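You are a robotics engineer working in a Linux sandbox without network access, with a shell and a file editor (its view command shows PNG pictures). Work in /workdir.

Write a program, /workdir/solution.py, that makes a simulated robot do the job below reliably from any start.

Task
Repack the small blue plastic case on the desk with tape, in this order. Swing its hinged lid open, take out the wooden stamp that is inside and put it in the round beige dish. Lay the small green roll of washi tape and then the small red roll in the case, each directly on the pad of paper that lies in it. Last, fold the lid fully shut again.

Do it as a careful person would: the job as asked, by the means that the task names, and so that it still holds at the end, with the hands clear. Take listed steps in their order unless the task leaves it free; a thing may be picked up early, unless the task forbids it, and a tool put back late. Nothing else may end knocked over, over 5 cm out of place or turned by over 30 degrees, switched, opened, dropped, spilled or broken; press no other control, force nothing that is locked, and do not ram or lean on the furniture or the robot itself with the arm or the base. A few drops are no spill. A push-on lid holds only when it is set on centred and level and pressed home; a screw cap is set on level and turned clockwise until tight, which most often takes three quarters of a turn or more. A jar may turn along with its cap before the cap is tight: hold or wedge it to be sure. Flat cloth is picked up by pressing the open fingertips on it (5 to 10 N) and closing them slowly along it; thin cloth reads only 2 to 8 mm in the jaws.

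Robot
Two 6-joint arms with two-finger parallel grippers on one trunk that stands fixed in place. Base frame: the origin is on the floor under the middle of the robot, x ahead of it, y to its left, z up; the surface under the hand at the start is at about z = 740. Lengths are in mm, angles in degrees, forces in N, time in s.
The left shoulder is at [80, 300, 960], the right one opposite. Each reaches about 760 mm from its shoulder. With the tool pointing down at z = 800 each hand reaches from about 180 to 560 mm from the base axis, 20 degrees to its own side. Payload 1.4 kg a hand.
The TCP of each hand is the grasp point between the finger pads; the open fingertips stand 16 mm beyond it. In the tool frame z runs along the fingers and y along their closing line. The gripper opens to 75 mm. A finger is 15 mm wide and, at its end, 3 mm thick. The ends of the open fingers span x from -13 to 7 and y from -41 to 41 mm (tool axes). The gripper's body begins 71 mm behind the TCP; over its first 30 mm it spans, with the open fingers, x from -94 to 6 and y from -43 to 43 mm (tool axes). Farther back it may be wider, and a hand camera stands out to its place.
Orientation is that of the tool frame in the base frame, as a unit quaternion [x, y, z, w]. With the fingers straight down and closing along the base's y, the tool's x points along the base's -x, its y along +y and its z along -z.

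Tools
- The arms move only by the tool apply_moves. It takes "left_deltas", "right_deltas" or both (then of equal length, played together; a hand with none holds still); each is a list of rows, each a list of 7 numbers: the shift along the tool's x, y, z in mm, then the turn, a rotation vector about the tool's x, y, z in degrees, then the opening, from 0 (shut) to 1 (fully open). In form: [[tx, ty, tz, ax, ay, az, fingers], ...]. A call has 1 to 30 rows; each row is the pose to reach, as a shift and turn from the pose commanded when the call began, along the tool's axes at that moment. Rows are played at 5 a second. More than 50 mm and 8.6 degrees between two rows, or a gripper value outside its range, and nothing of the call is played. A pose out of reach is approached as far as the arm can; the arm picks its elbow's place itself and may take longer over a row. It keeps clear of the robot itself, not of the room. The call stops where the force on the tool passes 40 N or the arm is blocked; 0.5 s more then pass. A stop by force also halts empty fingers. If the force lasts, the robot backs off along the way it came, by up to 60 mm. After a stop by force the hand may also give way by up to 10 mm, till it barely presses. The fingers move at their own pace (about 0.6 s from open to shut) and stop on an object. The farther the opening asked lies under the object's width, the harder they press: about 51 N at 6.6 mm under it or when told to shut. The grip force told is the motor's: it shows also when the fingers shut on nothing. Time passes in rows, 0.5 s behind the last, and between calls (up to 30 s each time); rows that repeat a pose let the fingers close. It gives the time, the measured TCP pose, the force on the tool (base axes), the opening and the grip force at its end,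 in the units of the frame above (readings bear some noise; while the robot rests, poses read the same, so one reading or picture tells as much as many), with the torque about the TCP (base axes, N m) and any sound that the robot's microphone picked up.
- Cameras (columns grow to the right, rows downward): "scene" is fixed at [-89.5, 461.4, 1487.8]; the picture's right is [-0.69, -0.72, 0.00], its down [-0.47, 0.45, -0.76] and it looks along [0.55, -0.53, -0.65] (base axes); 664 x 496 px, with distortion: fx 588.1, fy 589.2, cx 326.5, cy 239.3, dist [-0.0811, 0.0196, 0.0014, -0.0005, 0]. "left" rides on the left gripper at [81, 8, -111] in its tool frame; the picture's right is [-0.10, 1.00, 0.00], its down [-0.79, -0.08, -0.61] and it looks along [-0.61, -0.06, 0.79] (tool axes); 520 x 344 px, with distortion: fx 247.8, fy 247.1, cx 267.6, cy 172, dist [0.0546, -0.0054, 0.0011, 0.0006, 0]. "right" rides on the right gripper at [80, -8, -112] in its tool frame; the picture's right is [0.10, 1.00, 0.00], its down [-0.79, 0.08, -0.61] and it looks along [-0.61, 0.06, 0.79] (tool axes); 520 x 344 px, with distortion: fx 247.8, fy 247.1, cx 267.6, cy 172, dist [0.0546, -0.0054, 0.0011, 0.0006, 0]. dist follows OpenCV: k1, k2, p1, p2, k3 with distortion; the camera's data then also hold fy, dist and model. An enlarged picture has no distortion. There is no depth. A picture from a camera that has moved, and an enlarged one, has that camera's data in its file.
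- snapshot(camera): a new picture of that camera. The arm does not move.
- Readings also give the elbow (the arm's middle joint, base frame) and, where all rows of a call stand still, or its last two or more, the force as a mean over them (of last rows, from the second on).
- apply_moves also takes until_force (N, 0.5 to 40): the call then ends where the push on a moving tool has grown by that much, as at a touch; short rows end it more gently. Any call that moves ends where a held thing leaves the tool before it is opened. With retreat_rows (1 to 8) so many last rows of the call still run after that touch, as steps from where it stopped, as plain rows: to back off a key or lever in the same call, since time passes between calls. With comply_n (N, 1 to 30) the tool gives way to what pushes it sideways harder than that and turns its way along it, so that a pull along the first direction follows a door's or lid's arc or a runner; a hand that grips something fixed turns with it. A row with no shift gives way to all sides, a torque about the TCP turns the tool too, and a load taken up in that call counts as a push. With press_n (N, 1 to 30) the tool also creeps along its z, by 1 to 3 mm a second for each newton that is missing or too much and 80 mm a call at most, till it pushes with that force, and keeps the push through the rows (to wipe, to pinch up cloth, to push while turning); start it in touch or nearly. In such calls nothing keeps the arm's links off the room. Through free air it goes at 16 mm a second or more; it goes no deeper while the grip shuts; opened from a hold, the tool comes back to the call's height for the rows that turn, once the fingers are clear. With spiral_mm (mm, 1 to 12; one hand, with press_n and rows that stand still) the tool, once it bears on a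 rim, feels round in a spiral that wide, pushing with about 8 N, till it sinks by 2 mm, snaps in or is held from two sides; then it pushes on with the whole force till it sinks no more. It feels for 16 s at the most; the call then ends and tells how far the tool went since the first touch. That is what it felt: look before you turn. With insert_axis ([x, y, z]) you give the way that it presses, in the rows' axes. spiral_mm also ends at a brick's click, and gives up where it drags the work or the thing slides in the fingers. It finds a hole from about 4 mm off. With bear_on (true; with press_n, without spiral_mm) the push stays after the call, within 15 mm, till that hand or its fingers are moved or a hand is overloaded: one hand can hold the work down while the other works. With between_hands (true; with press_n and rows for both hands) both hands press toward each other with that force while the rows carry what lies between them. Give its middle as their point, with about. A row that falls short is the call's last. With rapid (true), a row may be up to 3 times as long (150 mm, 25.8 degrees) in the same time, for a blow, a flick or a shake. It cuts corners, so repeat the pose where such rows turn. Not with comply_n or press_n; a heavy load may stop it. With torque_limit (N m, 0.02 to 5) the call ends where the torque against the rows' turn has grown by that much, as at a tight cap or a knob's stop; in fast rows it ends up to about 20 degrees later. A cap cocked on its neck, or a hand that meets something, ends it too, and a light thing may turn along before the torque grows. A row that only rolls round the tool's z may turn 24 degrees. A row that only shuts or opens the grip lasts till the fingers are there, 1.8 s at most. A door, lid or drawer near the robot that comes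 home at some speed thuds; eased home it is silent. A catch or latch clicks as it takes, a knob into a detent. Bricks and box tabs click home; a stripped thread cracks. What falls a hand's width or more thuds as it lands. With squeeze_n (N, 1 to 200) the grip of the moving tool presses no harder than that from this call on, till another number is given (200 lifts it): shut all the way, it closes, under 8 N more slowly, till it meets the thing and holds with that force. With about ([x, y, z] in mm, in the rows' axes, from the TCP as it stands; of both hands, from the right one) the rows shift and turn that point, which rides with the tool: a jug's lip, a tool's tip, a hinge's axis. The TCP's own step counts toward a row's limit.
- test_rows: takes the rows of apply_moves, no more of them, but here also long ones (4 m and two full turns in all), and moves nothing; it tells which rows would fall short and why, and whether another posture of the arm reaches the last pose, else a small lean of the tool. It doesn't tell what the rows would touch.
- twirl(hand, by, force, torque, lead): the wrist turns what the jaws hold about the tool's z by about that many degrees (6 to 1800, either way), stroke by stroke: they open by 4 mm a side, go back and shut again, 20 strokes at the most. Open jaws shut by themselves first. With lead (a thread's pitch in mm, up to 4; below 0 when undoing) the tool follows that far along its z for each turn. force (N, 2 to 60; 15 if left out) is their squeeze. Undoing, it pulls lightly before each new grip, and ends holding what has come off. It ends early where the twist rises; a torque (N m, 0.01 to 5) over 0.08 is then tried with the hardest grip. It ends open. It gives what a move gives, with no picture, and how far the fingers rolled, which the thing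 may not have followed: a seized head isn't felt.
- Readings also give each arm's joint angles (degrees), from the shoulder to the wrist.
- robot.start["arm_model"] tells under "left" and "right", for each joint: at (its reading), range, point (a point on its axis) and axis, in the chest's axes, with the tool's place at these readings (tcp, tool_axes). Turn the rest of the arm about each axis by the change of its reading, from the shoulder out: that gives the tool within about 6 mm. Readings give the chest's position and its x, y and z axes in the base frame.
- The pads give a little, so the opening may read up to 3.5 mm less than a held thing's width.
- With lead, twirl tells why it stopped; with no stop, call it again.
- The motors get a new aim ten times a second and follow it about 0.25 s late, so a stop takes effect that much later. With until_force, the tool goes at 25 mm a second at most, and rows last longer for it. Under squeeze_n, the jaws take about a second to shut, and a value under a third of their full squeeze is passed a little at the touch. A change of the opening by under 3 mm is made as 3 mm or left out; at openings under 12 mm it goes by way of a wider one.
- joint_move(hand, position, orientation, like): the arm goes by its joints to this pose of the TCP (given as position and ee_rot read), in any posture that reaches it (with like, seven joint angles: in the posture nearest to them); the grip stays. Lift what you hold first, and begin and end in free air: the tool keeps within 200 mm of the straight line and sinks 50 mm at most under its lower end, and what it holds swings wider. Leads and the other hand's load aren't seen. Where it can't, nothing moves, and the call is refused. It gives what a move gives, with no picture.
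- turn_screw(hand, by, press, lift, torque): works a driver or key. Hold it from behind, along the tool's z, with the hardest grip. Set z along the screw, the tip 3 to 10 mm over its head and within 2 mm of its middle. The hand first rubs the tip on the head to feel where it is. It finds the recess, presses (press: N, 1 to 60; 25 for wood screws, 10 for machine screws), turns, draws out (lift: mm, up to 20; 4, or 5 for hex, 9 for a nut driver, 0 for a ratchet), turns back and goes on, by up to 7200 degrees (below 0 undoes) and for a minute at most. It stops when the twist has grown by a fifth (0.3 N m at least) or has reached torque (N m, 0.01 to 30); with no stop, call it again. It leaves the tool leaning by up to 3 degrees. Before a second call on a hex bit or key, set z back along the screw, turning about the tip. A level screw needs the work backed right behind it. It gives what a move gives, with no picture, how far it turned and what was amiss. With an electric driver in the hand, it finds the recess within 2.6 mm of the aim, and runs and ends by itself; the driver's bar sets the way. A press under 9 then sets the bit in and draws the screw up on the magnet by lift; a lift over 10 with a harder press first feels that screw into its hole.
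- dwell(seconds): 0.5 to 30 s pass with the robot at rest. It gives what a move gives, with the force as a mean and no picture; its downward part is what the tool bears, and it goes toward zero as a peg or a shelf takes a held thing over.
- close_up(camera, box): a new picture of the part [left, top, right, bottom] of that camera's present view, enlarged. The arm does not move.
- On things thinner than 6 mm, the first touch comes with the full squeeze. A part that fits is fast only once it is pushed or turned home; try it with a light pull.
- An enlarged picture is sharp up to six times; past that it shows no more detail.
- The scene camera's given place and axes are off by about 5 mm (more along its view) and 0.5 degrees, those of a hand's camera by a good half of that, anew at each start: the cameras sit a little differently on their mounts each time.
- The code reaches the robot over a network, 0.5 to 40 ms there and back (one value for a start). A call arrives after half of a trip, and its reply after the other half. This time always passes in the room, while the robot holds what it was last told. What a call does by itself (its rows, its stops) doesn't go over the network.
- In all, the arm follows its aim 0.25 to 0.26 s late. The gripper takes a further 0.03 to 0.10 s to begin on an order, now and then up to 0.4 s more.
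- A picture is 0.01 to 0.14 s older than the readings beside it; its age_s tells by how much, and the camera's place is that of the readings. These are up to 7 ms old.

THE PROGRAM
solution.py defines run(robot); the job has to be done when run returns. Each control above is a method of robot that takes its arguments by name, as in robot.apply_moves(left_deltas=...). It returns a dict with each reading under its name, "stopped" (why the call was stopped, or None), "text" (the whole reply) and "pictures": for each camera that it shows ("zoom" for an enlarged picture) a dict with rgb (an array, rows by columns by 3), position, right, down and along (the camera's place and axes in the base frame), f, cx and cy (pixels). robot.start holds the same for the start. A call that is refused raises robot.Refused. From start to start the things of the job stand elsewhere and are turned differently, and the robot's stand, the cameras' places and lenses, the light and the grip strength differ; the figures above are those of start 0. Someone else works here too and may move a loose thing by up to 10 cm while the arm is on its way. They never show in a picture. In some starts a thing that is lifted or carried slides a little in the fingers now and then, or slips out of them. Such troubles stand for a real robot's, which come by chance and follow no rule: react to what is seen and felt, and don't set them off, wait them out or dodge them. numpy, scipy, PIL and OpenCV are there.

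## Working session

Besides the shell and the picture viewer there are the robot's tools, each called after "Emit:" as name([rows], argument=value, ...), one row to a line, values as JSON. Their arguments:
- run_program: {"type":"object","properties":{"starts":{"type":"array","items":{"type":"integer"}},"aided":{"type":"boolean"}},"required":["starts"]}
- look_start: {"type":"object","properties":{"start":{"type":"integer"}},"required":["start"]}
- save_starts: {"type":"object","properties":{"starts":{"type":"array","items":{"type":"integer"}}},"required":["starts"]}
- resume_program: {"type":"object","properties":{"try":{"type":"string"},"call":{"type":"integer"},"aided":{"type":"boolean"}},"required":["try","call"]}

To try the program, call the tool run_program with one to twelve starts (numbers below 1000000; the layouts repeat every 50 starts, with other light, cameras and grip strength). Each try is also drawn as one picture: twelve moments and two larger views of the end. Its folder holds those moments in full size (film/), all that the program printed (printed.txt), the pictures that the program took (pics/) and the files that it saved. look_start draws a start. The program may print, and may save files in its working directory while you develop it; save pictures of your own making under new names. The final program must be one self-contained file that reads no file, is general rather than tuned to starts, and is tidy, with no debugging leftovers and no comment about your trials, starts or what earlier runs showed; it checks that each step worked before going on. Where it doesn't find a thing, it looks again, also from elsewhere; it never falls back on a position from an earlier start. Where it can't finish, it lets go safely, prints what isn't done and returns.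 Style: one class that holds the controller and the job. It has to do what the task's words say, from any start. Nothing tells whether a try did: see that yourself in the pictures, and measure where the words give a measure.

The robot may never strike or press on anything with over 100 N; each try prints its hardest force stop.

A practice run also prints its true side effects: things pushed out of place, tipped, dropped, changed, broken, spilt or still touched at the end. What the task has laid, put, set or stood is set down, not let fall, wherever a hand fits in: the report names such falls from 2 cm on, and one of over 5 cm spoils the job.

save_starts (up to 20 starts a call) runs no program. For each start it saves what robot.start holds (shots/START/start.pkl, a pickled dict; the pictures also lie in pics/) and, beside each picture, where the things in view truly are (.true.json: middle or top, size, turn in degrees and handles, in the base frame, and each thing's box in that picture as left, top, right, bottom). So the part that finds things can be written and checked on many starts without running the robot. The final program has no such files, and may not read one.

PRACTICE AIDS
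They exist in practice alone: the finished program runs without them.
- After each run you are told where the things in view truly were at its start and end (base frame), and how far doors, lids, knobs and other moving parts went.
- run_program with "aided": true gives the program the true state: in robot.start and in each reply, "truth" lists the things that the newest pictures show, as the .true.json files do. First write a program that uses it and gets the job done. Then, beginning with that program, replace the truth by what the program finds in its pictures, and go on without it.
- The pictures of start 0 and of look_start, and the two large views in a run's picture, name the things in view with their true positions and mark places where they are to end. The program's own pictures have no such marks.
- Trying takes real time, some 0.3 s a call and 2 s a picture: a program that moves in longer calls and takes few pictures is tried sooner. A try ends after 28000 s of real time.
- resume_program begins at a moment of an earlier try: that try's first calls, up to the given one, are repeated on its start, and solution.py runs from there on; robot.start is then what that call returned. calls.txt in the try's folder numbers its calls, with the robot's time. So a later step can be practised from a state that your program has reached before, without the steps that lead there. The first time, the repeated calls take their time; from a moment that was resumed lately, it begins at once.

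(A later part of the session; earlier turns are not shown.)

```bash
cd /workdir; cat src/job.py
```

```text
    # -------------------------------------------------------------- the room

    def room(self, hand, aim):
        """How far a hand at this aim keeps from the case, the robot's stand and the clutter round the work."""
        points = (hand_outline(aim.width, self.posture(hand, aim)[0][5]) - aim.point) @ aim.axes.T + aim.at
        case = self.belief("case")
        body = (points - case[:3]) @ turn(z=case[3])
        lid = (body - HINGE) @ turn(y=case[5]) + HINGE
        work = points - self.anchor[:3]

        def gap(spots, low, high):
            beyond = np.maximum(np.subtract(low, spots), spots - high)
            return (np.linalg.norm(np.maximum(beyond, 0), axis=1) + np.minimum(beyond.max(1), 0)).min()
        gaps = [gap(lid, (-78, -80, 56), (70, 80, 60)), points[:, 0].min() - STAND]
        gaps += [gap(work, low, high) for low, high in CLUTTER]
        for axis, half in ((0, 70), (1, 80)):
            for sign in (1, -1):
                low, high = np.array([-70.0, -80, 0]), np.array([70.0, 80, 56])
                low[axis], high[axis] = sign * (half - 1) - 1, sign * (half - 1) + 1
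                gaps.append(gap(body, low, high))
        return min(gaps)

    def bearing(self, hand, spot):
        shoulder = self.chest[0] + self.chest[1] @ self.robot.start["arm_model"][hand]["point"][0]
        return np.degrees(np.arctan2(spot[1] - shoulder[1], spot[0] - shoulder[0]))

    def approach(self, hand, spot, pitch, width, headings, shorts):
        """Of the aims on these headings and so far short of a spot, the one that is in easy reach and leaves most room."""
        options = []
        for heading, short in product(headings, shorts):
            aim = Aim(spot - turn(z=heading) @ [short, 0, 0], facing(heading, pitch), width, TCP)
            room, leeway = self.room(hand, aim), self.posture(hand, aim)[1]
            if room > -3 and leeway > 1:
                detour = 0.03 * abs(heading - self.bearing(hand, spot)) + 0.05 * short
                options.append((min(room, 22) + 2 * min(leeway, 8) - detour, aim))
        if not options:
            raise RuntimeError("there is no room to reach in")
        return max(options, key=lambda option: option[0])[1]

    def park(self, hand):
        at = self.anchor[:3] + [-70, 265 * SIDE[hand], 170]
        self.travel(hand, Aim(np.maximum(at, [360, -999, 0]), facing(0, 12)))

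    # -------------------------------------------------------------- the case

    @staticmethod
    def clamp(*stages):
        """Paths on which the inner pads of both hands' lower fingers act as one wide gripper.

        A stage: the middle between the pads, heading, pitch, gap to the case, squeeze and lift (N a hand).
        """
        paths = {hand: [] for hand in HANDS}
        for middle, yaw, pitch, gap, squeeze, lift in stages:
            for hand, side in SIDE.items():
                spin = turn(z=yaw)
                axes = spin @ turn(y=-pitch) @ turn(x=-45 * side) @ facing(0, 5)
                paths[hand].append(Aim(middle + spin @ [0, side * (80 + gap), 0], axes, 75,
                                       np.array([0, 37.5 * side, 16]), spin @ [0, -side * squeeze, lift]))
        return paths

    def measure_case(self):
        """Look at the case with both hands from where they are, and with every camera if neither sees it."""
        for _ in range(2):
            places = [self.belief("case")[:2] for hand in HANDS if self.see(hand, "case")]
            if len(places) < 2 or np.linalg.norm(places[0] - places[1]) < 12:
                break
            for hand in HANDS:
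                self.doubt(hand, [1.5] * 6)
        if not places and not self.spy("case"):
            raise RuntimeError("the case is not to be seen")
        return len(places) == 2

    def take_case(self, grip, pitch):
        """Bring both hands beside the case, measure it and clamp it at this point of its own frame."""
        for _ in range(4):
            middle, yaw = self.on_case(grip), self.belief("case")[3]
            above = turn(z=yaw) @ [0, 0, 20] if self.belief("case")[4] > 45 else turn(z=yaw) @ [-30, 0, 55]
            self.go(**self.clamp((middle + above, yaw, 0, 45, 0, 0)), rest=2)
            if self.measure_case() and np.linalg.norm(self.on_case(grip) - middle) < 20:
                break
        middle, yaw = self.on_case(grip), self.belief("case")[3]
        self.go(**self.clamp((middle + [0, 0, 15], yaw, pitch, 14, 0, 0), (middle, yaw, pitch, 9, 0, 0)), step=15)
        self.settle(*HANDS, within=2.5)
        self.go(**self.clamp((middle, yaw, pitch, 0, 0, 0)), step=4, rest=0)
        self.go(**self.clamp((middle, yaw, pitch, 0, SQUEEZE, 0)), step=10)
        return middle, yaw

    def leave_case(self, middle, yaw, pitch, away):
        for _ in range(3):
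            if self.move(**self.clamp((middle + [0, 0, 3], yaw, pitch, 0, 0, 0), (middle + [0, 0, 12], yaw, pitch, 15, 0, 0),
                                      (middle + away, yaw, 0, 45, 0, 0)), step=12, rest=2):
                break

    def carry_case(self, stages):
        return self.move(**self.clamp(*[(at, yaw, pitch, 0, SQUEEZE, lift) for at, yaw, pitch, lift in stages]), step=7)

    def stand_case(self):
        """Stand the case on its back, where a press from above holds it against the pull on the catch."""
        middle, yaw = self.take_case([-44, 0, 24], 8)
        if self.home is None:
            self.home = self.belief("case")
        spot = np.array([max(self.anchor[0] - 70, 350), middle[1], DESK + 115])
        self.carry_case([(middle + turn(z=yaw) @ [-6, 0, 46], yaw, 5, 0.7), (middle + turn(z=yaw) @ [-16, 0, 81], yaw, 0, 0.7),
                         (spot + [-15, 0, 20], 0, -8, 1.3), (spot + [-15, 0, 3], 0, -10, 0), (spot, 0, -10, -1)])
        self.leave_case(spot, 0, -10, [0, 0, 20])
        self.adopt("case", [spot[0] - 94, spot[1], DESK, 0, 90, 0])
        self.measure_case()

    def pry(self, foot, push):
        """Press one fingertip on the standing case's top and spread the other against the lid's tab."""
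        hand = self.lid_hand()
        side, width = SIDE[hand], 47 - foot
        self.park(HANDS[hand == "left"])

        def aim(height, spread=0, force=(0, 0, 0), place=foot):
            spin = turn(z=self.belief("case")[3])
            axes = spin @ turn(y=-np.degrees(3.6 / (width + 3))) @ facing(-90 * side, 0)
            return Aim(self.on_case([-70 - height, 0, place]), axes, width + spread,
                       np.array([0, -side * ((width + spread) / 2 + 3), 16]), spin @ force)
        beside = Aim(self.on_case([-125, 110 * side, 30]), facing(-90 * side, 30))
        self.go(**{hand: [beside, aim(45, 40, place=5)]}, rest=2)
        self.see(hand, "case")
        self.go(**{hand: aim(16)}, step=15, rest=2)
        self.see(hand, "case")
        self.go(**{hand: aim(11)}, step=15)
        self.settle(hand, within=1.3)
        self.go(**{hand: aim(0)}, step=4, rest=0)
        jacobian = self.chain(hand, self.joints[hand])[2][:3]
        give = 1000 * jacobian @ (jacobian / STIFFNESS).T
        hardest = min(PRESS + 3, PRESS_REACH / np.linalg.norm(give @ [push / 25, 0, -1]))
        if self.move(**{hand: [aim(0, 0, [0, 0, -12]), aim(0, 0, [push / 2, 0, -20])]}, step=12, rest=2):
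            force = [push, 0, -min(hardest, 20 * PRESS / max(self.now[hand + "_force"][2], 10))]
            for spread in (0, 3, 6, 9, 12):
                if not self.move(**{hand: aim(0, spread, force)}):
                    break
        spread = self.width[hand] - width
        self.move(**{hand: [aim(0, spread), aim(15, spread), aim(45, 40, place=5)]}, step=15, rest=2)
        self.doubt("case", [3, 3, 0, 2])
        self.see(hand, "case")
        self.go(**{hand: beside._replace(at=self.on_case([-125, 140 * side, 30]))})

    def lay_case(self):
        """Carry the standing case back, land its rear edge and lower it about that edge."""
        middle, yaw = self.take_case([-44, 0, 36], -10)
        bench = self.home.copy()
        bench[0] = min(bench[0] - 5, max(bench[0] - 30, 480))
        stages = [(middle + [0, 0, 18], yaw, -10, 1.3)]
        for x, z, pitch, lift in ((28, 130, 25, 1.3), (12, 120, 25, 0.5), (-12, 116, 22, 0), (-38, 108, 16, 0),
                                  (-60, 95, 8, 0), (-72, 78, 0, 0.3), (-64, 55, 0, 0.6), (-41, 38, 0, 0)):
            stages.append((self.on_case([x, 0, z], bench), bench[3], pitch, lift))
        self.carry_case(stages)
        self.leave_case(stages[-1][0], bench[3], 0, turn(z=bench[3]) @ [-30, 0, 45])
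        self.adopt("case", [*bench[:4], 0, self.belief("case")[5]])
        self.measure_case()

    def release_catch(self):
        self.tilts, pries = (0, 90), iter(((29, 2), (22, 4), (22, 5.5), (26, 5), (20, 6)))
        for _ in range(12):
            standing, ajar = self.belief("case")[4:] > (45, AJAR / 2)
            if standing and not ajar:
                effort = next(pries, None)
                if effort is None:
                    break
                self.pry(*effort)
            elif standing:
                self.lay_case()
            elif ajar:
                self.tilts = (0,)
                return
            else:
                self.stand_case()
        raise RuntimeError("the lid's catch does not let go")

    # --------------------------------------------------------------- the lid

    def lid_hand(self):
        return "right" if self.belief("case")[1] < 0 else "left"

    def cage(self, hand, angle, width=30):
        """The aim with the lid's tab loosely between the open jaws."""
        pose = np.r_[self.belief("case")[:5], angle]
        slope, lean, depth = (np.interp(angle, (20, 75, WIDE), values)
                              for values in ((48, 55, 67), (5, 35, 40), (-76, -72, -69)))
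        axes = turn(z=pose[3]) @ turn(y=slope - 90) @ facing(-90 * SIDE[hand], lean)
        return Aim(self.on_case([depth, 0, 57.5], pose, True), axes, width, TCP)

    def swing(self, hand, start, end):
        angles = np.linspace(start, end, int(abs(end - start) / 8) + 2)[1:]
        self.go(**{hand: [self.cage(hand, angle) for angle in angles]}, step=11)

    def lookout(self, hand):
        """Look down on the case from in front of where its lid rises. Whether the lid is off the case's mouth."""
        side = SIDE[hand]
        for _ in range(3):
            case = self.belief("case")
            self.travel(hand, Aim(self.on_case([-55, 25 * side, 135]), facing(case[3] - 25 * side, 14)))
            if self.see(hand, "case") and np.linalg.norm((self.belief("case") - case)[:2]) < 25:
                return self.colours(self.picture)[1]["case"][self.patch(hand, self.on_case(MOUTH))].mean() < 0.8
            self.spy("case")
        raise RuntimeError("the case is not to be seen")

    def raise_lid(self):
        hand = self.lid_hand()
        side = SIDE[hand]
        self.park(HANDS[hand == "left"])
        axes, lower = self.cage(hand, 0).axes, np.array([0, -25 * side, 16])
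        self.go(**{hand: [Aim(self.on_case([-100, 40 * side, 115]), axes, 60),
                          Aim(self.on_case([-84, 0, 68]), axes, 60)]}, rest=2)
        self.see(hand, "case")
        axes = self.cage(hand, 0).axes
        self.go(**{hand: Aim(self.on_case([-83, 0, 43]), axes, 50, lower)}, step=15)
        self.settle(hand, within=2.5)
        self.go(**{hand: [Aim(self.on_case([-70, 0, height]), axes, 50, lower) for height in (43, 70)]}, step=4, rest=0)
        self.go(**{hand: self.cage(hand, 22)}, step=8, rest=0)
        self.swing(hand, 22, WIDE)
        self.swing(hand, WIDE, UPRIGHT - 1)
        wide = self.cage(hand, UPRIGHT + 1, 56)
        self.go(**{hand: [wide, self.above(wide, 45, 0)]}, step=8)
        self.go(**{hand: Aim(self.on_case([-30, 15 * side, 225]), facing(-40 * side, 20), 75)})
        self.adopt("case", [*self.belief("case")[:5], UPRIGHT])
        if not self.lookout(hand):
            self.adopt("case", [*self.belief("case")[:5], AJAR])
            raise RuntimeError("the lid did not stay up")

    def open_lid(self):
        self.release_catch()
        self.raise_lid()
        self.park(self.lid_hand())

    def lower_lid(self, hand):
        angle = self.belief("case")[5]
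        wide = self.cage(hand, angle, 56)
        self.go(**{hand: [Aim(self.on_case([-30, 15 * SIDE[hand], 225]), facing(-40 * SIDE[hand], 20), 56),
                          self.above(wide, 45, 0)]})
        self.go(**{hand: wide}, step=8)
        self.go(**{hand: self.cage(hand, angle)})
        self.swing(hand, angle, 14)
        low = self.cage(hand, 6, 38)
        self.go(**{hand: [low, self.above(low, 35, 0)]}, step=6)
        self.adopt("case", [*self.belief("case")[:5], AJAR])

    def press_lid(self, hand):
        def aim(height, force=0.0):
            return Aim(self.on_case([-56, 0, height]), facing(self.belief("case")[3] - 25 * SIDE[hand], 10), 20,
                       force=np.array([0, 0, -force]))
        self.go(**{hand: aim(95)}, rest=2)
        self.see(hand, "case")
        self.go(**{hand: aim(62)}, step=6, rest=0)
        for force in (6, 11, 16, 21, 25):
            if not self.move(**{hand: aim(60, force)}, step=12, rest=2) or "click" in self.now["text"]:
                break
        self.move(**{hand: [aim(62), aim(90)]}, step=15)

    def shut_lid(self):
        hand = self.lid_hand()
        self.park(HANDS[hand == "left"])
        self.doubt("case", [2, 2, 0, 1, 0, 3 * self.lid_is_up()])
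        if self.lookout(hand):
            self.lower_lid(hand)
            if self.lookout(hand):
                self.adopt("case", [*self.belief("case")[:5], UPRIGHT])
                raise RuntimeError("the lid did not come down")
        elif self.lid_is_up():
            self.adopt("case", [*self.belief("case")[:5], AJAR])
        self.press_lid(hand)
        self.go(**self.clamp((self.on_case([-74, 0, 85]), self.belief("case")[3], 0, 45, 0, 0)), rest=2)
        if not self.measure_case() or self.belief("case")[5] > AJAR / 2:
            raise RuntimeError("the lid's catch has not taken")

    # ------------------------------------------------------ stamp and rolls

    @staticmethod
    def above(aim, back, up):
        return aim._replace(at=aim.at - back * aim.axes[:, 2] + [0, 0, up])

    def holds(self, hand):
        return self.held is not None and self.held.hand == hand and abs(self.now[hand + "_width"] - self.held.girth) < 5

    def in_case(self, name):
        return name in self.known and name != "dish" and self.ground(name, self.belief(name)) > DESK

    def travel(self, hand, aim):
        """Go to an aim at a safe height and by a lane in front of the lid, with open jaws unless they hold a thing."""
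        at, axes = self.where(hand, TCP)
        end, width = aim.at - aim.axes @ aim.point, 0 if self.holds(hand) else 75
        level, lane = max(DESK + 100, end[2]), max(self.belief("case")[0] - 40, 360)
        path = [Aim([*at[:2], max(at[2], DESK + 100)], axes, None, TCP)]
        if abs(at[1] - end[1]) > 60 or np.linalg.norm(turn_between(axes, aim.axes)) > 30:
            path += [Aim([min(max(at[0], 360), lane), at[1], max(at[2], level)], axes, width, TCP),
                     Aim([min(max(end[0], 360), lane), end[1], level], aim.axes, width, TCP)]
        path += [Aim([*end[:2], level], aim.axes, width, TCP), Aim(end, aim.axes, width, TCP)]
        self.go(**{hand: path}, step=25, rest=2)

    def watch(self, hand, spot, height=95):
        """Turn a hand's camera on a spot of the desk."""
        headings = np.arange(-60, 61, 15)
        self.travel(hand, self.approach(hand, np.r_[spot[:2], DESK + height], 20, 75, headings, (15, 40, 80, 130)))

    def sight(self, hand, name):
        """Measure a thing from close by; where it isn't as believed, search the desk for it."""
        vantages = [self.anchor[:3] + [x, y * SIDE[hand], 0] for x, y in ((-30, 250), (40, 170), (30, 350), (-60, 140))]
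        if name == "stamp" and name not in self.known | self.handled:
            self.adopt(name, [*self.on_case([30, 0, PAD]), 0])
        elif name not in self.known:
            self.spy(name)
        for _ in range(10):
            if name in self.known:
                believed = self.belief(name)
                self.lookout(hand) if self.in_case(name) else self.watch(hand, believed)
                if not self.see(hand, name):
                    self.known.remove(name)
                elif np.linalg.norm((self.belief(name) - believed)[:2]) < 40:
                    return
            elif vantages:
                self.watch(hand, vantages.pop(0), 170)
                if not self.see(hand, name) and not self.spy(name) and name == "stamp":
                    self.lookout(hand)
                    self.see(hand, name)
        raise RuntimeError(f"the {name} is not to be seen")

    def grasp(self, hand, name):
        """The aim at which the open jaws stand round a thing."""
        pose = self.belief(name)
        if name == "stamp":
            yaws = [yaw for yaw in pose[3] + np.arange(-720, 721, 180) if -115 < yaw < 115]
            return self.approach(hand, pose[:3] + [0, 0, 21], REACH_IN, 56, yaws, [9])
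        width, headings = (60, np.arange(-30, 51, 10)) if self.in_case(name) else (70, np.arange(-60, 101, 10))
        return self.approach(hand, pose[:3] + [0, 0, 18], REACH_IN, width, headings, [5])

    def pick(self, hand, name):
        """Grip a thing, looking at it again on the way down, and note how it lies in the hand."""
        if name == "stamp" or not self.in_case(name):
            self.sight(hand, name)
        self.travel(hand, self.above(self.grasp(hand, name), 25, 45 if self.in_case(name) else 15))
        for back, up in ((12, 18), (0, 12)):
            believed = self.belief(name)
            if name == "stamp" or not self.in_case(name):
                if not self.see(hand, name) or np.linalg.norm((self.belief(name) - believed)[:2]) > 15:
                    raise RuntimeError(f"the {name} is no longer where it was")
            aim = self.grasp(hand, name)
            self.go(**{hand: self.above(aim, back, up)}, step=12, rest=2)
        self.settle(hand, within=2.5)
        self.go(**{hand: aim}, step=5)
        self.grip(hand, 0, 3, squeeze_n=18)
        self.handled.add(name)
        (at, axes), girth = self.where(hand, TCP), self.now[hand + "_width"]
        if abs(girth - GIRTH[name]) > 6:
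            self.grip(hand, aim.width, 3)
            raise RuntimeError(f"the jaws missed the {name}")
        self.held = Held(hand, girth, (self.belief(name)[:3] - at) @ axes * [1, 0, 1],
                         (self.solids(name, self.state)[0] - at) @ axes, aim)

    def place_on_pad(self, name):
        """Where a roll is to lie: in its own berth, or farther from the other roll if that lies too near."""
        spot, other = self.on_case(BERTHS[name]), ROLLS[name == "green"]
        if self.in_case(other):
            away = (spot - self.belief(other)[:3]) * [1, 1, 0]
            spot += away * max(0.0, 57 / np.linalg.norm(away) - 1)
        return spot

    def berth(self, hand, name):
        """The aim at which the held thing rests in its place."""
        if name == "stamp":
            spot, width, headings = self.belief("dish")[:3] + [0, 0, 5], 48, np.arange(-60, 61, 10)
        else:
            spot, width, headings = self.place_on_pad(name), 56, self.belief("case")[3] + np.arange(-10, 31, 10)
        aim = self.approach(hand, spot + [0, 0, 19], REACH_IN, width, headings, [5])
        return aim._replace(at=spot - aim.axes @ self.held.foot)

    def put(self, hand, aim):
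        """Set the held thing down at an aim and draw the hand away."""
        if not self.holds(hand):
            raise RuntimeError("the jaws have lost what they held")
        self.go(**{hand: self.above(aim, 0, 20)._replace(width=None)}, step=12)
        self.settle(hand, within=2.5, tries=2)
        self.go(**{hand: aim._replace(width=None, force=np.array([0, 0, -1.0]))}, step=4, rest=2)
        if self.where(hand, TCP)[0][2] - aim.at[2] > 9:
            raise RuntimeError("something is in the way of setting down")
        self.held = None
        self.grip(hand, aim.width, 3)
        self.go(**{hand: self.above(aim, 5, 25)}, step=8, rest=0)
        self.go(**{hand: self.above(aim, 20, 65)}, step=20)

    def is_stowed(self, hand, name):
        if name == "stamp":
            self.sight(hand, "dish")
            hue, dish = self.colours(self.picture)[0]["hue"], self.belief("dish")[:3]
            inner, whole = (self.patch(hand, dish + corners) for corners in (prism(36, 36, 36, (35,)), SHAPES["dish"]))
            return (np.abs(hue[inner] - np.median(hue[whole & ~inner]) - 17) < 9).mean() > 0.12
        self.lookout(hand)
        return self.see_in_case(hand, name) and np.linalg.norm(self.belief(name)[:3] - self.place_on_pad(name)) < 12

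    def stow(self, hand, name):
        """Take the stamp to the dish or a roll to the pad."""
        if not self.holds(hand):
            self.held = None
            if name in self.handled and self.is_stowed(hand, name):
                return
            self.pick(hand, name)
        target = "dish" if name == "stamp" else "case"
        if name == "stamp":
            self.sight(hand, target)
        believed = self.belief(target)
        self.travel(hand, self.above(self.berth(hand, name), 15, 55))
        if not self.see(hand, target) or np.linalg.norm((self.belief(target) - believed)[:2]) > 15:
            self.sight(hand, target) if name == "stamp" else self.lookout(hand)
            self.travel(hand, self.above(self.berth(hand, name), 15, 55))
        self.put(hand, self.berth(hand, name))
        if not self.is_stowed(hand, name):
            raise RuntimeError(f"the {name} does not lie in its place")
        self.park(hand)

    # --------------------------------------------------------------- the job

    def survey(self):
        """Find the case; each hand's looks at it from two sides also tell how far that arm is off its readings."""
        headings = [25, 50]
        while not self.spy("case"):
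            if not headings:
                raise RuntimeError("the case is not to be seen")
            heading = headings.pop(0)
            self.go(**{hand: Aim(self.where(hand, TCP)[0], facing(-heading * side, 15), 75, TCP)
                       for hand, side in SIDE.items()}, rest=2)
        self.anchor = self.belief("case")
        for name in ("dish", *ROLLS):
            self.spy(name)
        for hand, side in SIDE.items():
            yaw = self.belief("case")[3]
            for at, axes in (([-105, 55 * side, 120], facing(yaw - 15 * side, 25)),
                             ([-70, 125 * side, 110], turn(z=yaw) @ turn(x=-45 * side) @ facing(0, 5))):
                self.go(**{hand: Aim(self.on_case(at), axes, 75)}, rest=2)
                self.see(hand, "case")
        self.anchor = self.belief("case")

    def back_off(self):
        """Raise the hands that are low, with their jaws as they are."""
        for hand in HANDS:
            at, axes = self.where(hand, TCP)
            self.move(**{hand: Aim([*at[:2], max(at[2], DESK + 100)], axes, None, TCP)}, step=12, rest=2)

    def withdraw(self):
        """Put what is still in a hand back where it was taken, and take the hands out of the way."""
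        for hand in HANDS:
            if self.holds(hand):
                self.travel(hand, self.above(self.held.source, 15, 55))
                self.put(hand, self.held.source)
            if self.anchor is not None:
                self.park(hand)

    def attempt(self, words, step):
        """Try a step again after each setback, going on from what is then seen and felt."""
        for _ in range(8):
            try:
                step()
                return True
            except RuntimeError as trouble:
                print(f"Trying to {words}: {trouble}")
                with suppress(RuntimeError):
                    self.back_off()
        return False

    def run(self):
        steps = [("find the case", self.survey), ("open the lid", self.open_lid),
                 ("put the stamp in the dish", lambda: self.stow("left", "stamp")),
                 ("lay the green roll in the case", lambda: self.stow("right", "green")),
                 ("lay the red roll in the case", lambda: self.stow("right", "red")), ("shut the lid", self.shut_lid)]
        while steps and self.attempt(*steps[0]):
            del steps[0]
        self.attempt("clear the hands", self.withdraw)
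        print("Not done: " + "; ".join(words for words, _ in steps) if steps else "The case is repacked and shut.")
```

```bash
cd /workdir; cat src/dev.py; cat tools/sh.sh; cat tools/seg.sh
```

```text
import copy as _cp, pickle as _pk, os as _os, traceback as _tb
np.set_printoptions(precision=1, suppress=True, linewidth=220)
class Spy:
    def __init__(s, robot): s.r = robot; s.start = robot.start; s.Refused = getattr(robot, 'Refused', Exception); s.log = [('start', {}, robot.start)]; s.n = 0; s.truth = robot.start.get('truth', [])
    def __getattr__(s, name):
        f = getattr(s.r, name)
        def g(**kw):
            s.n += 1; rep = f(**kw); s.log.append((name, kw, rep))
            return rep
        return g
PEEK = False
def FITS(s): return ' '.join(s.merits)
def say(*a): print(*a, file=open('out.txt', 'a'))
TRUE = dict(case='project case', dish='sorting dish', green='washi tape', red='washi tape', stamp='rubber stamp')
class Dev(Repacker):
    def __init__(s, robot): s.pairs = []; s.events = []; s.depth = 0; super().__init__(Spy(robot))
    def true(s, name):
        for _, _, rep in s.robot.log[::-1]:
            L = [t for t in rep.get('truth', []) if t['name'].endswith(name)]
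            if L: return L
        return []
    def truth(s, name):
        b = s.belief(name)
        if name == 'case':
            t = s.true('case lid')
            if not t: return ''
            t = t[0]; return f"dpiv {s.on_case(HINGE) - t['pivot']} dtab {s.on_case([-76, 0, 58], lid=True) - t['handles'][0]} lid {t['now']}"
        T = sorted(s.true(TRUE[name]), key=lambda t: np.linalg.norm(b[:2] - t['centre'][:2]))
        return f"d {b[:3] - [*T[0]['centre'][:2], T[0]['foot_top_z'][0]]} yaw {T[0]['yaw']} tilt {T[0]['tilt']}" if T else ''
    def play(s, rows, **o):
        ok = super().play(rows, **o); r = s.now
        extra = [l for l in r['text'].split('\n') if not l.split(':')[0].startswith(('left', 'right', 'chest', 't', 'stops so')) or l.startswith('the ')]
        for h in rows[0]:
            g = '' if s.goal[h] is None else s.where(h, np.zeros(3))[0] - s.chain(h, s.goal[h])[0]
            defl = np.linalg.norm(s.chain(h, s.sent[h])[0] - s.chain(h, s.joints[h])[0])
            say(f"  #{s.robot.n} {r['t']} {h[0]} tcp", s.where(h, TCP)[0], 'err', g, f'defl {defl:.0f} F', r[h + '_force'], 'w', r[h + '_width'], r[h + '_grip_force'], *([] if ok else ['STOP']), *['!!' + e for e in extra])
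        return ok
    def snap(s, name): s.picture = super().snap(name); return s.picture
    def track(s, *a): r = super().track(*a); s.merits.append(f'{r[0]:.0f}/{r[1]:.0f}'); return r
    def search(s, *a): s.found = super().search(*a); return s.found
    def see(s, cam, name):
        s.merits = []; ok = super().see(cam, name); p = s.picture; sc = 1.5
        im = cv2.resize(p['rgb'][:, :, ::-1], None, fx=sc, fy=sc, interpolation=cv2.INTER_CUBIC); c = s.camera(cam, p, s.state)
        for so in s.solids(name, s.state):
            for a in s.silhouette(c, so, [])[1]: cv2.circle(im, tuple(((a + .5) * sc).astype(int)), 1, (255, 0, 255), -1)
        for q in s.match(cam, p, s.colours(p)[0], name, s.state, 2):
            for a in q[2]: cv2.circle(im, tuple(((a + .5) * sc).astype(int)), 1, (0, 255, 255), -1)
        cv2.imwrite(f'v{s.robot.n:03d}_{cam}_{name}.jpg', im)
        say(f'#{s.robot.n} see {cam[0]} {name}', 'ok' if ok else 'FAIL', f'{s.found[1]:.2f}>{s.agreement(name, s.view(cam, p), s.state):.2f} [{FITS(s)}]', s.belief(name), s.truth(name))
        return ok
    def spy(s, name):
        ok = super().spy(name); say(f'#{s.robot.n} spy {name}', 'ok' if ok else 'FAIL', f'{s.found[1]:.2f}', s.belief(name), s.truth(name)); return ok
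    def see_in_case(s, cam, name):
        ok = super().see_in_case(cam, name); say(f'#{s.robot.n} in_case {name}', 'ok' if ok else 'FAIL', s.belief(name), 'off berth', s.belief(name)[:2] - s.place_on_pad(name)[:2], s.truth(name)); return ok
    def peek(s, tag):
        s.robot.snapshot(camera='scene'); s.robot.snapshot(camera='left') if not s.true_now('case lid') else None
        t = s.true('case lid')[0]; p = np.array(t['pivot']); v = np.array(t['handles'][0]) - p
        say(f"  PEEK {tag} piv {p} tilt+lid {np.degrees(np.arctan2(v[2], -v[0])):.0f} lid {t['now']}")
    def true_now(s, name): return [t for t in s.robot.log[-1][2].get('truth', []) if t['name'].endswith(name)]
    def carry_case(s, stages):
        if not PEEK: return super().carry_case(stages)
        for st in stages: super().carry_case([st]); s.peek(np.array(st[0]))
    def save(s): _pk.dump(s.robot.log, open('log.pkl', 'wb')); _pk.dump(s.events, open('events.pkl', 'wb'))
def print(*a, _p=print, **k): _p(*a, **k) if k else (_p(*a), say('>>>', *a))
def _traced(name):
    def f(s, *a, **k):
        say('==', name, *[x for x in a if isinstance(x, (str, int, float))]); return getattr(Repacker, name)(s, *a, **k)
    return f
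for _n in 'stand_case pry lay_case raise_lid lower_lid press_lid pick put stow withdraw sight shut_lid back_off'.split():
    if hasattr(Repacker, _n): setattr(Dev, _n, _traced(_n))
def _logged(name):
    inner = getattr(Dev, name)
    def f(s, *a, **k):
        if not s.depth: s.events.append((name, a, k, s.robot.n, _cp.deepcopy((s.joints, s.sent, s.width))))
        s.depth += 1
        try: return inner(s, *a, **k)
        finally: s.depth -= 1
    return f
for _n in 'see spy adopt doubt see_in_case'.split(): setattr(Dev, _n, _logged(_n))
def run(robot):
    d = Dev(robot)
    try: d.run()
    except Exception: say(_tb.format_exc()[-700:])
    finally: d.save()
#!/bin/bash
# short view of a run's out.txt
for r in "$@"; do for d in /workdir/runs/$r*; do echo "### $(basename $d)"; grep -v "^  #" $d/out.txt | sed -E 's/ \[[-0-9inf\/ ]*\/[-0-9inf\/ ]*\]//; s/ +/ /g; s/\[ /[/g; s/\. / /g; s/\.\]/]/g' | cut -c1-170; grep "!!\|STOP" $d/out.txt | sed -E 's/ +/ /g'| cut -c1-250; done; done
#!/bin/bash
# seg.sh RUN FROM_PATTERN N [width]
sed -n "/$2/,\$p" /workdir/runs/$1/out.txt | sed -E 's/ \[[-0-9inf\/ ]*\/[-0-9inf\/ ]*\]//; s/ +/ /g; s/\[ /[/g; s/\. / /g; s/\.\]/]/g; s/ \]/]/g' | cut -c1-${4:-150} | head -$3
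```

```bash
cd /workdir; sed -n 300,462p src/core.py
```

```text
        r = np.minimum(x * x + y * y, 3)
        gain = 1 + k1 * r + k2 * r * r
        return np.c_[lens["f"] * (x * gain + 2 * p1 * x * y + p2 * (r + 2 * x * x)) + lens["cx"],
                     lens.get("fy", lens["f"]) * (y * gain + p1 * (r + 2 * y * y) + 2 * p2 * x * y) + lens["cy"]]

    @staticmethod
    def nominal(picture):
        axes = Rotation.from_matrix(np.array([picture["right"], picture["down"], picture["along"]]).T).as_matrix()
        return np.array(picture["position"], float), axes

    def camera(self, name, picture, state):
        """Lens, position and axes of a camera, with the errors that the state holds."""
        errors = state[self.slots[name]]
        if name == "scene":
            origin, axes = self.nominal(picture)
            return picture, origin + errors[:3], turn(*errors[3:]) @ axes
        tcp, spin, _ = self.chain(name, self.true_joints(name, state))
        origin, axes = self.mount[name]
        return picture, tcp + spin @ (origin + errors[6:9]), spin @ turn(*errors[9:]) @ axes

    @staticmethod
    def find_edges(image, pixels, normals, reach, contrast):
        """Along each normal, the place where the image falls most steeply."""
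        steps = np.arange(-reach - 2, reach + 2.1, 0.5)
        line = pixels[:, None] + normals[:, None] * steps[None, :, None]
        values = map_coordinates(image, [line[..., 1], line[..., 0]], order=1, mode="nearest")
        fall, steps = values[:, :-4] - values[:, 4:], steps[2:-2]
        best = np.argmax(fall * np.exp(-0.5 * (steps / reach) ** 2), 1).clip(1, len(steps) - 2)
        a, b, c = (fall[np.arange(len(best)), best + i] for i in (-1, 0, 1))
        found = pixels + normals * (steps[best] + 0.25 * np.clip((a - c) / (a - 2 * b + c - 1e-9), -2, 2))[:, None]
        inside = (found > 3).all(1) & (found < np.array(image.shape[::-1]) - 4).all(1)
        return found, (b > contrast) & inside

    def find_mount(self, hand):
        """Place the hand's camera in the tool frame by the outline of the open fingertips."""
        picture = self.robot.start["pictures"][hand]
        tcp, spin, _ = self.chain(hand, self.joints[hand])
        origin, axes = self.nominal(picture)
        origin, axes = spin.T @ (origin - tcp), spin.T @ axes
        dark = -gaussian_filter(picture["rgb"].max(2) / 255, 0.7)
        points, along, sense = [], [], []
        for side in (1, -1):
            rim = np.array([[6.3, 5.2, 0], [5.9, 2.7, 16], [5.9, 0, 16], [-5.3, 0, 16], [-22.3, 0, -4]])
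            rim[:, 1] = side * (rim[:, 1] + self.now[hand + "_width"] / 2)
            for i, count in enumerate((8, 2, 5, 10)):
                for part in np.linspace(0.15, 0.85, count) if count > 2 else (0.35, 0.65):
                    points.append(rim[i] + (rim[i + 1] - rim[i]) * part)
                    along.append(rim[i + 1] - rim[i])
                    sense.append(-side)
        points, along, shift = np.array(points), np.array(along), np.zeros(3)
        for reach in (16, 12, 8, 4, 2):
            def shown(offset, spots=points):
                return self.project((picture, origin + offset, axes), spots)
            tangent = shown(shift, points + 0.01 * along) - shown(shift)
            normals = tangent[:, ::-1] * [1, -1] * (np.array(sense) / np.linalg.norm(tangent, axis=1))[:, None]
            found, good = self.find_edges(dark, shown(shift), normals, reach, 0.08)
            shift, _ = self.regress(lambda s: ((shown(s) - found) * normals).sum(1)[good], shift, np.zeros(3),
                                    np.eye(3) * (reach / 16) ** 2, reach / 4, 1.0, 6)
        self.mount[hand] = origin + shift, axes
        self.rough_mount[hand] = origin

    @staticmethod
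    def regress(residual, value, prior, information, scale, sigma, rounds):
        """Robust Gauss-Newton fit against a Gaussian prior; also gives the information gained."""
        miss = residual(value)
        slopes = np.array([(residual(value + 0.01 * unit) - miss) / 0.01 for unit in np.eye(len(value))]).T
        begin = value
        for _ in range(rounds):
            weights = 1 / (1 + ((miss + slopes @ (value - begin)) / scale) ** 2) / sigma ** 2
            gained = slopes.T @ (slopes * weights[:, None])
            pull = information @ (prior - begin) - slopes.T @ (weights * miss)
            value = begin + np.linalg.solve(information + gained, pull)
        return value, gained

    def assume(self, name, value, spread):
        """Set what is believed of a thing, unrelated to all that was seen before."""
        slot = self.slots[name]
        self.state[slot] = value
        self.cover[slot, :] = self.cover[:, slot] = 0
        self.cover[slot, slot] = np.square(spread) + 1e-4
        self.known.add(name)

    def doubt(self, name, spread):
        slot = self.slots[name][:len(spread)]
        self.cover[slot, slot] += np.square(spread)

    def belief(self, name):
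        return self.state[self.slots[name]].copy()

    def on_case(self, points, pose=None, lid=False):
        """Base coordinates of points of the case's body or lid. Pose: x, y, z, yaw, tilt, lid angle."""
        pose = self.belief("case") if pose is None else pose
        points = np.array(points, float)
        if lid:
            points = (points - HINGE) @ turn(y=pose[5]).T + HINGE
        return ((points - HEEL) @ turn(y=pose[4]).T + HEEL) @ turn(z=pose[3]).T + pose[:3]

    def solids(self, name, state):
        """The convex parts of a thing, in base coordinates."""
        pose = state[self.slots[name]]
        if name == "case":
            return [self.on_case(LID, pose, True), self.on_case(BODY, pose), self.on_case(TAB, pose, True),
                    self.on_case(LABEL, pose)]
        return [SHAPES[name] @ turn(z=pose[3]).T + pose[:3]]

    @staticmethod
    def colours(picture):
        """Maps in which each thing's edges stand out and masks of its colour, taking the desk for white."""
        image = gaussian_filter(picture["rgb"].astype(np.float32), (0.7, 0.7, 0))
        top, low = image.max(2), image.min(2)
        pale = (top > 0.7 * np.percentile(top, 90)) & (top - low < 0.25 * top) & (top < 252)
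        image /= np.median(image[pale] if pale.sum() > 200 else image.reshape(-1, 3), 0) + 1e-3
        r, g, b = np.moveaxis(image, 2, 0)
        hue, rich, value = np.moveaxis(cv2.cvtColor(image, cv2.COLOR_RGB2HSV), 2, 0)
        maps = {"light": (r + g + b) / 3, "case": b - r, "red": r - g, "green": g - (r + b) / 2, "dish": r - b,
                "stamp": r - b}
        masks = {name: (np.abs((hue - middle + 180) % 360 - 180) < span) & (rich > least) & (rich <= most)
                 & (value > 0.22) for name, (middle, span, least, most) in HUES.items()}
        masks["bare"] = (rich < 0.14) & (value > 0.62)
        maps["hue"], maps["bulk"] = hue, gaussian_filter(binary_fill_holes(masks["case"]).astype(np.float32), 1)
        maps["hand"] = ((rich < 0.3) & (value < 0.52)).astype(np.float32)
        return maps, masks

    def silhouette(self, camera, solid, covers):
        """Points on the outline of a convex solid, as mixes of its corners, with their pixels and normals."""
        lens, origin, axes = camera

        def flat(points):
            local = (points - origin) @ axes
            return (lens["f"] * local[:, :2] / np.maximum(local[:, 2:], 5)).astype(np.float32)
        if ((solid - origin) @ axes[:, 2]).min() < 10:
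            return np.zeros((0, len(solid))), np.zeros((0, 2)), np.zeros((0, 2))
        corners, unit = flat(solid), np.eye(len(solid))
        ring = cv2.convexHull(corners, returnPoints=False).ravel()
        mix, along, owed = [], [], 0.0
        for i, j in zip(ring, np.roll(ring, -1)):
            length = min(600.0, np.linalg.norm(corners[i] - corners[j]))
            owed += length / 4
            count = int(owed)
            owed -= count
            for part in (np.arange(count) + 0.5) / max(count, 1):
                if length < 20 or min(part, 1 - part) * length > 3:
                    mix.append(unit[i] * (1 - part) + unit[j] * part)
                    along.append(solid[j] - solid[i])
        mix, along = np.reshape(mix, (-1, len(solid))), np.reshape(along, (-1, 3))
        pixels = self.project(camera, mix @ solid)
        tangent = self.project(camera, mix @ solid + 0.01 * along) - pixels
        normals = tangent[:, ::-1] * [1, -1] / (np.linalg.norm(tangent, axis=1)[:, None] + 1e-12)
        free = (pixels > 0).all(1) & (pixels < lens["rgb"].shape[1::-1]).all(1)
        spots = flat(mix @ solid)
        for cover, margin in covers:
            hull = cv2.convexHull(flat(cover))
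            for i in np.flatnonzero(free):
                free[i] = cv2.pointPolygonTest(hull, spots[i].tolist(), True) < margin
        return mix[free], pixels[free], normals[free]

    @staticmethod
    def glare(camera, body):
        """The faces of the case's body that are seen at so flat an angle that they may mirror the desk."""
        for face in FACES:
            normal, ray = body[face].mean(0) - body.mean(0), camera[1] - body[face].mean(0)
            if 0 < normal @ ray < 0.36 * np.linalg.norm(normal) * np.linalg.norm(ray):
                yield face
```

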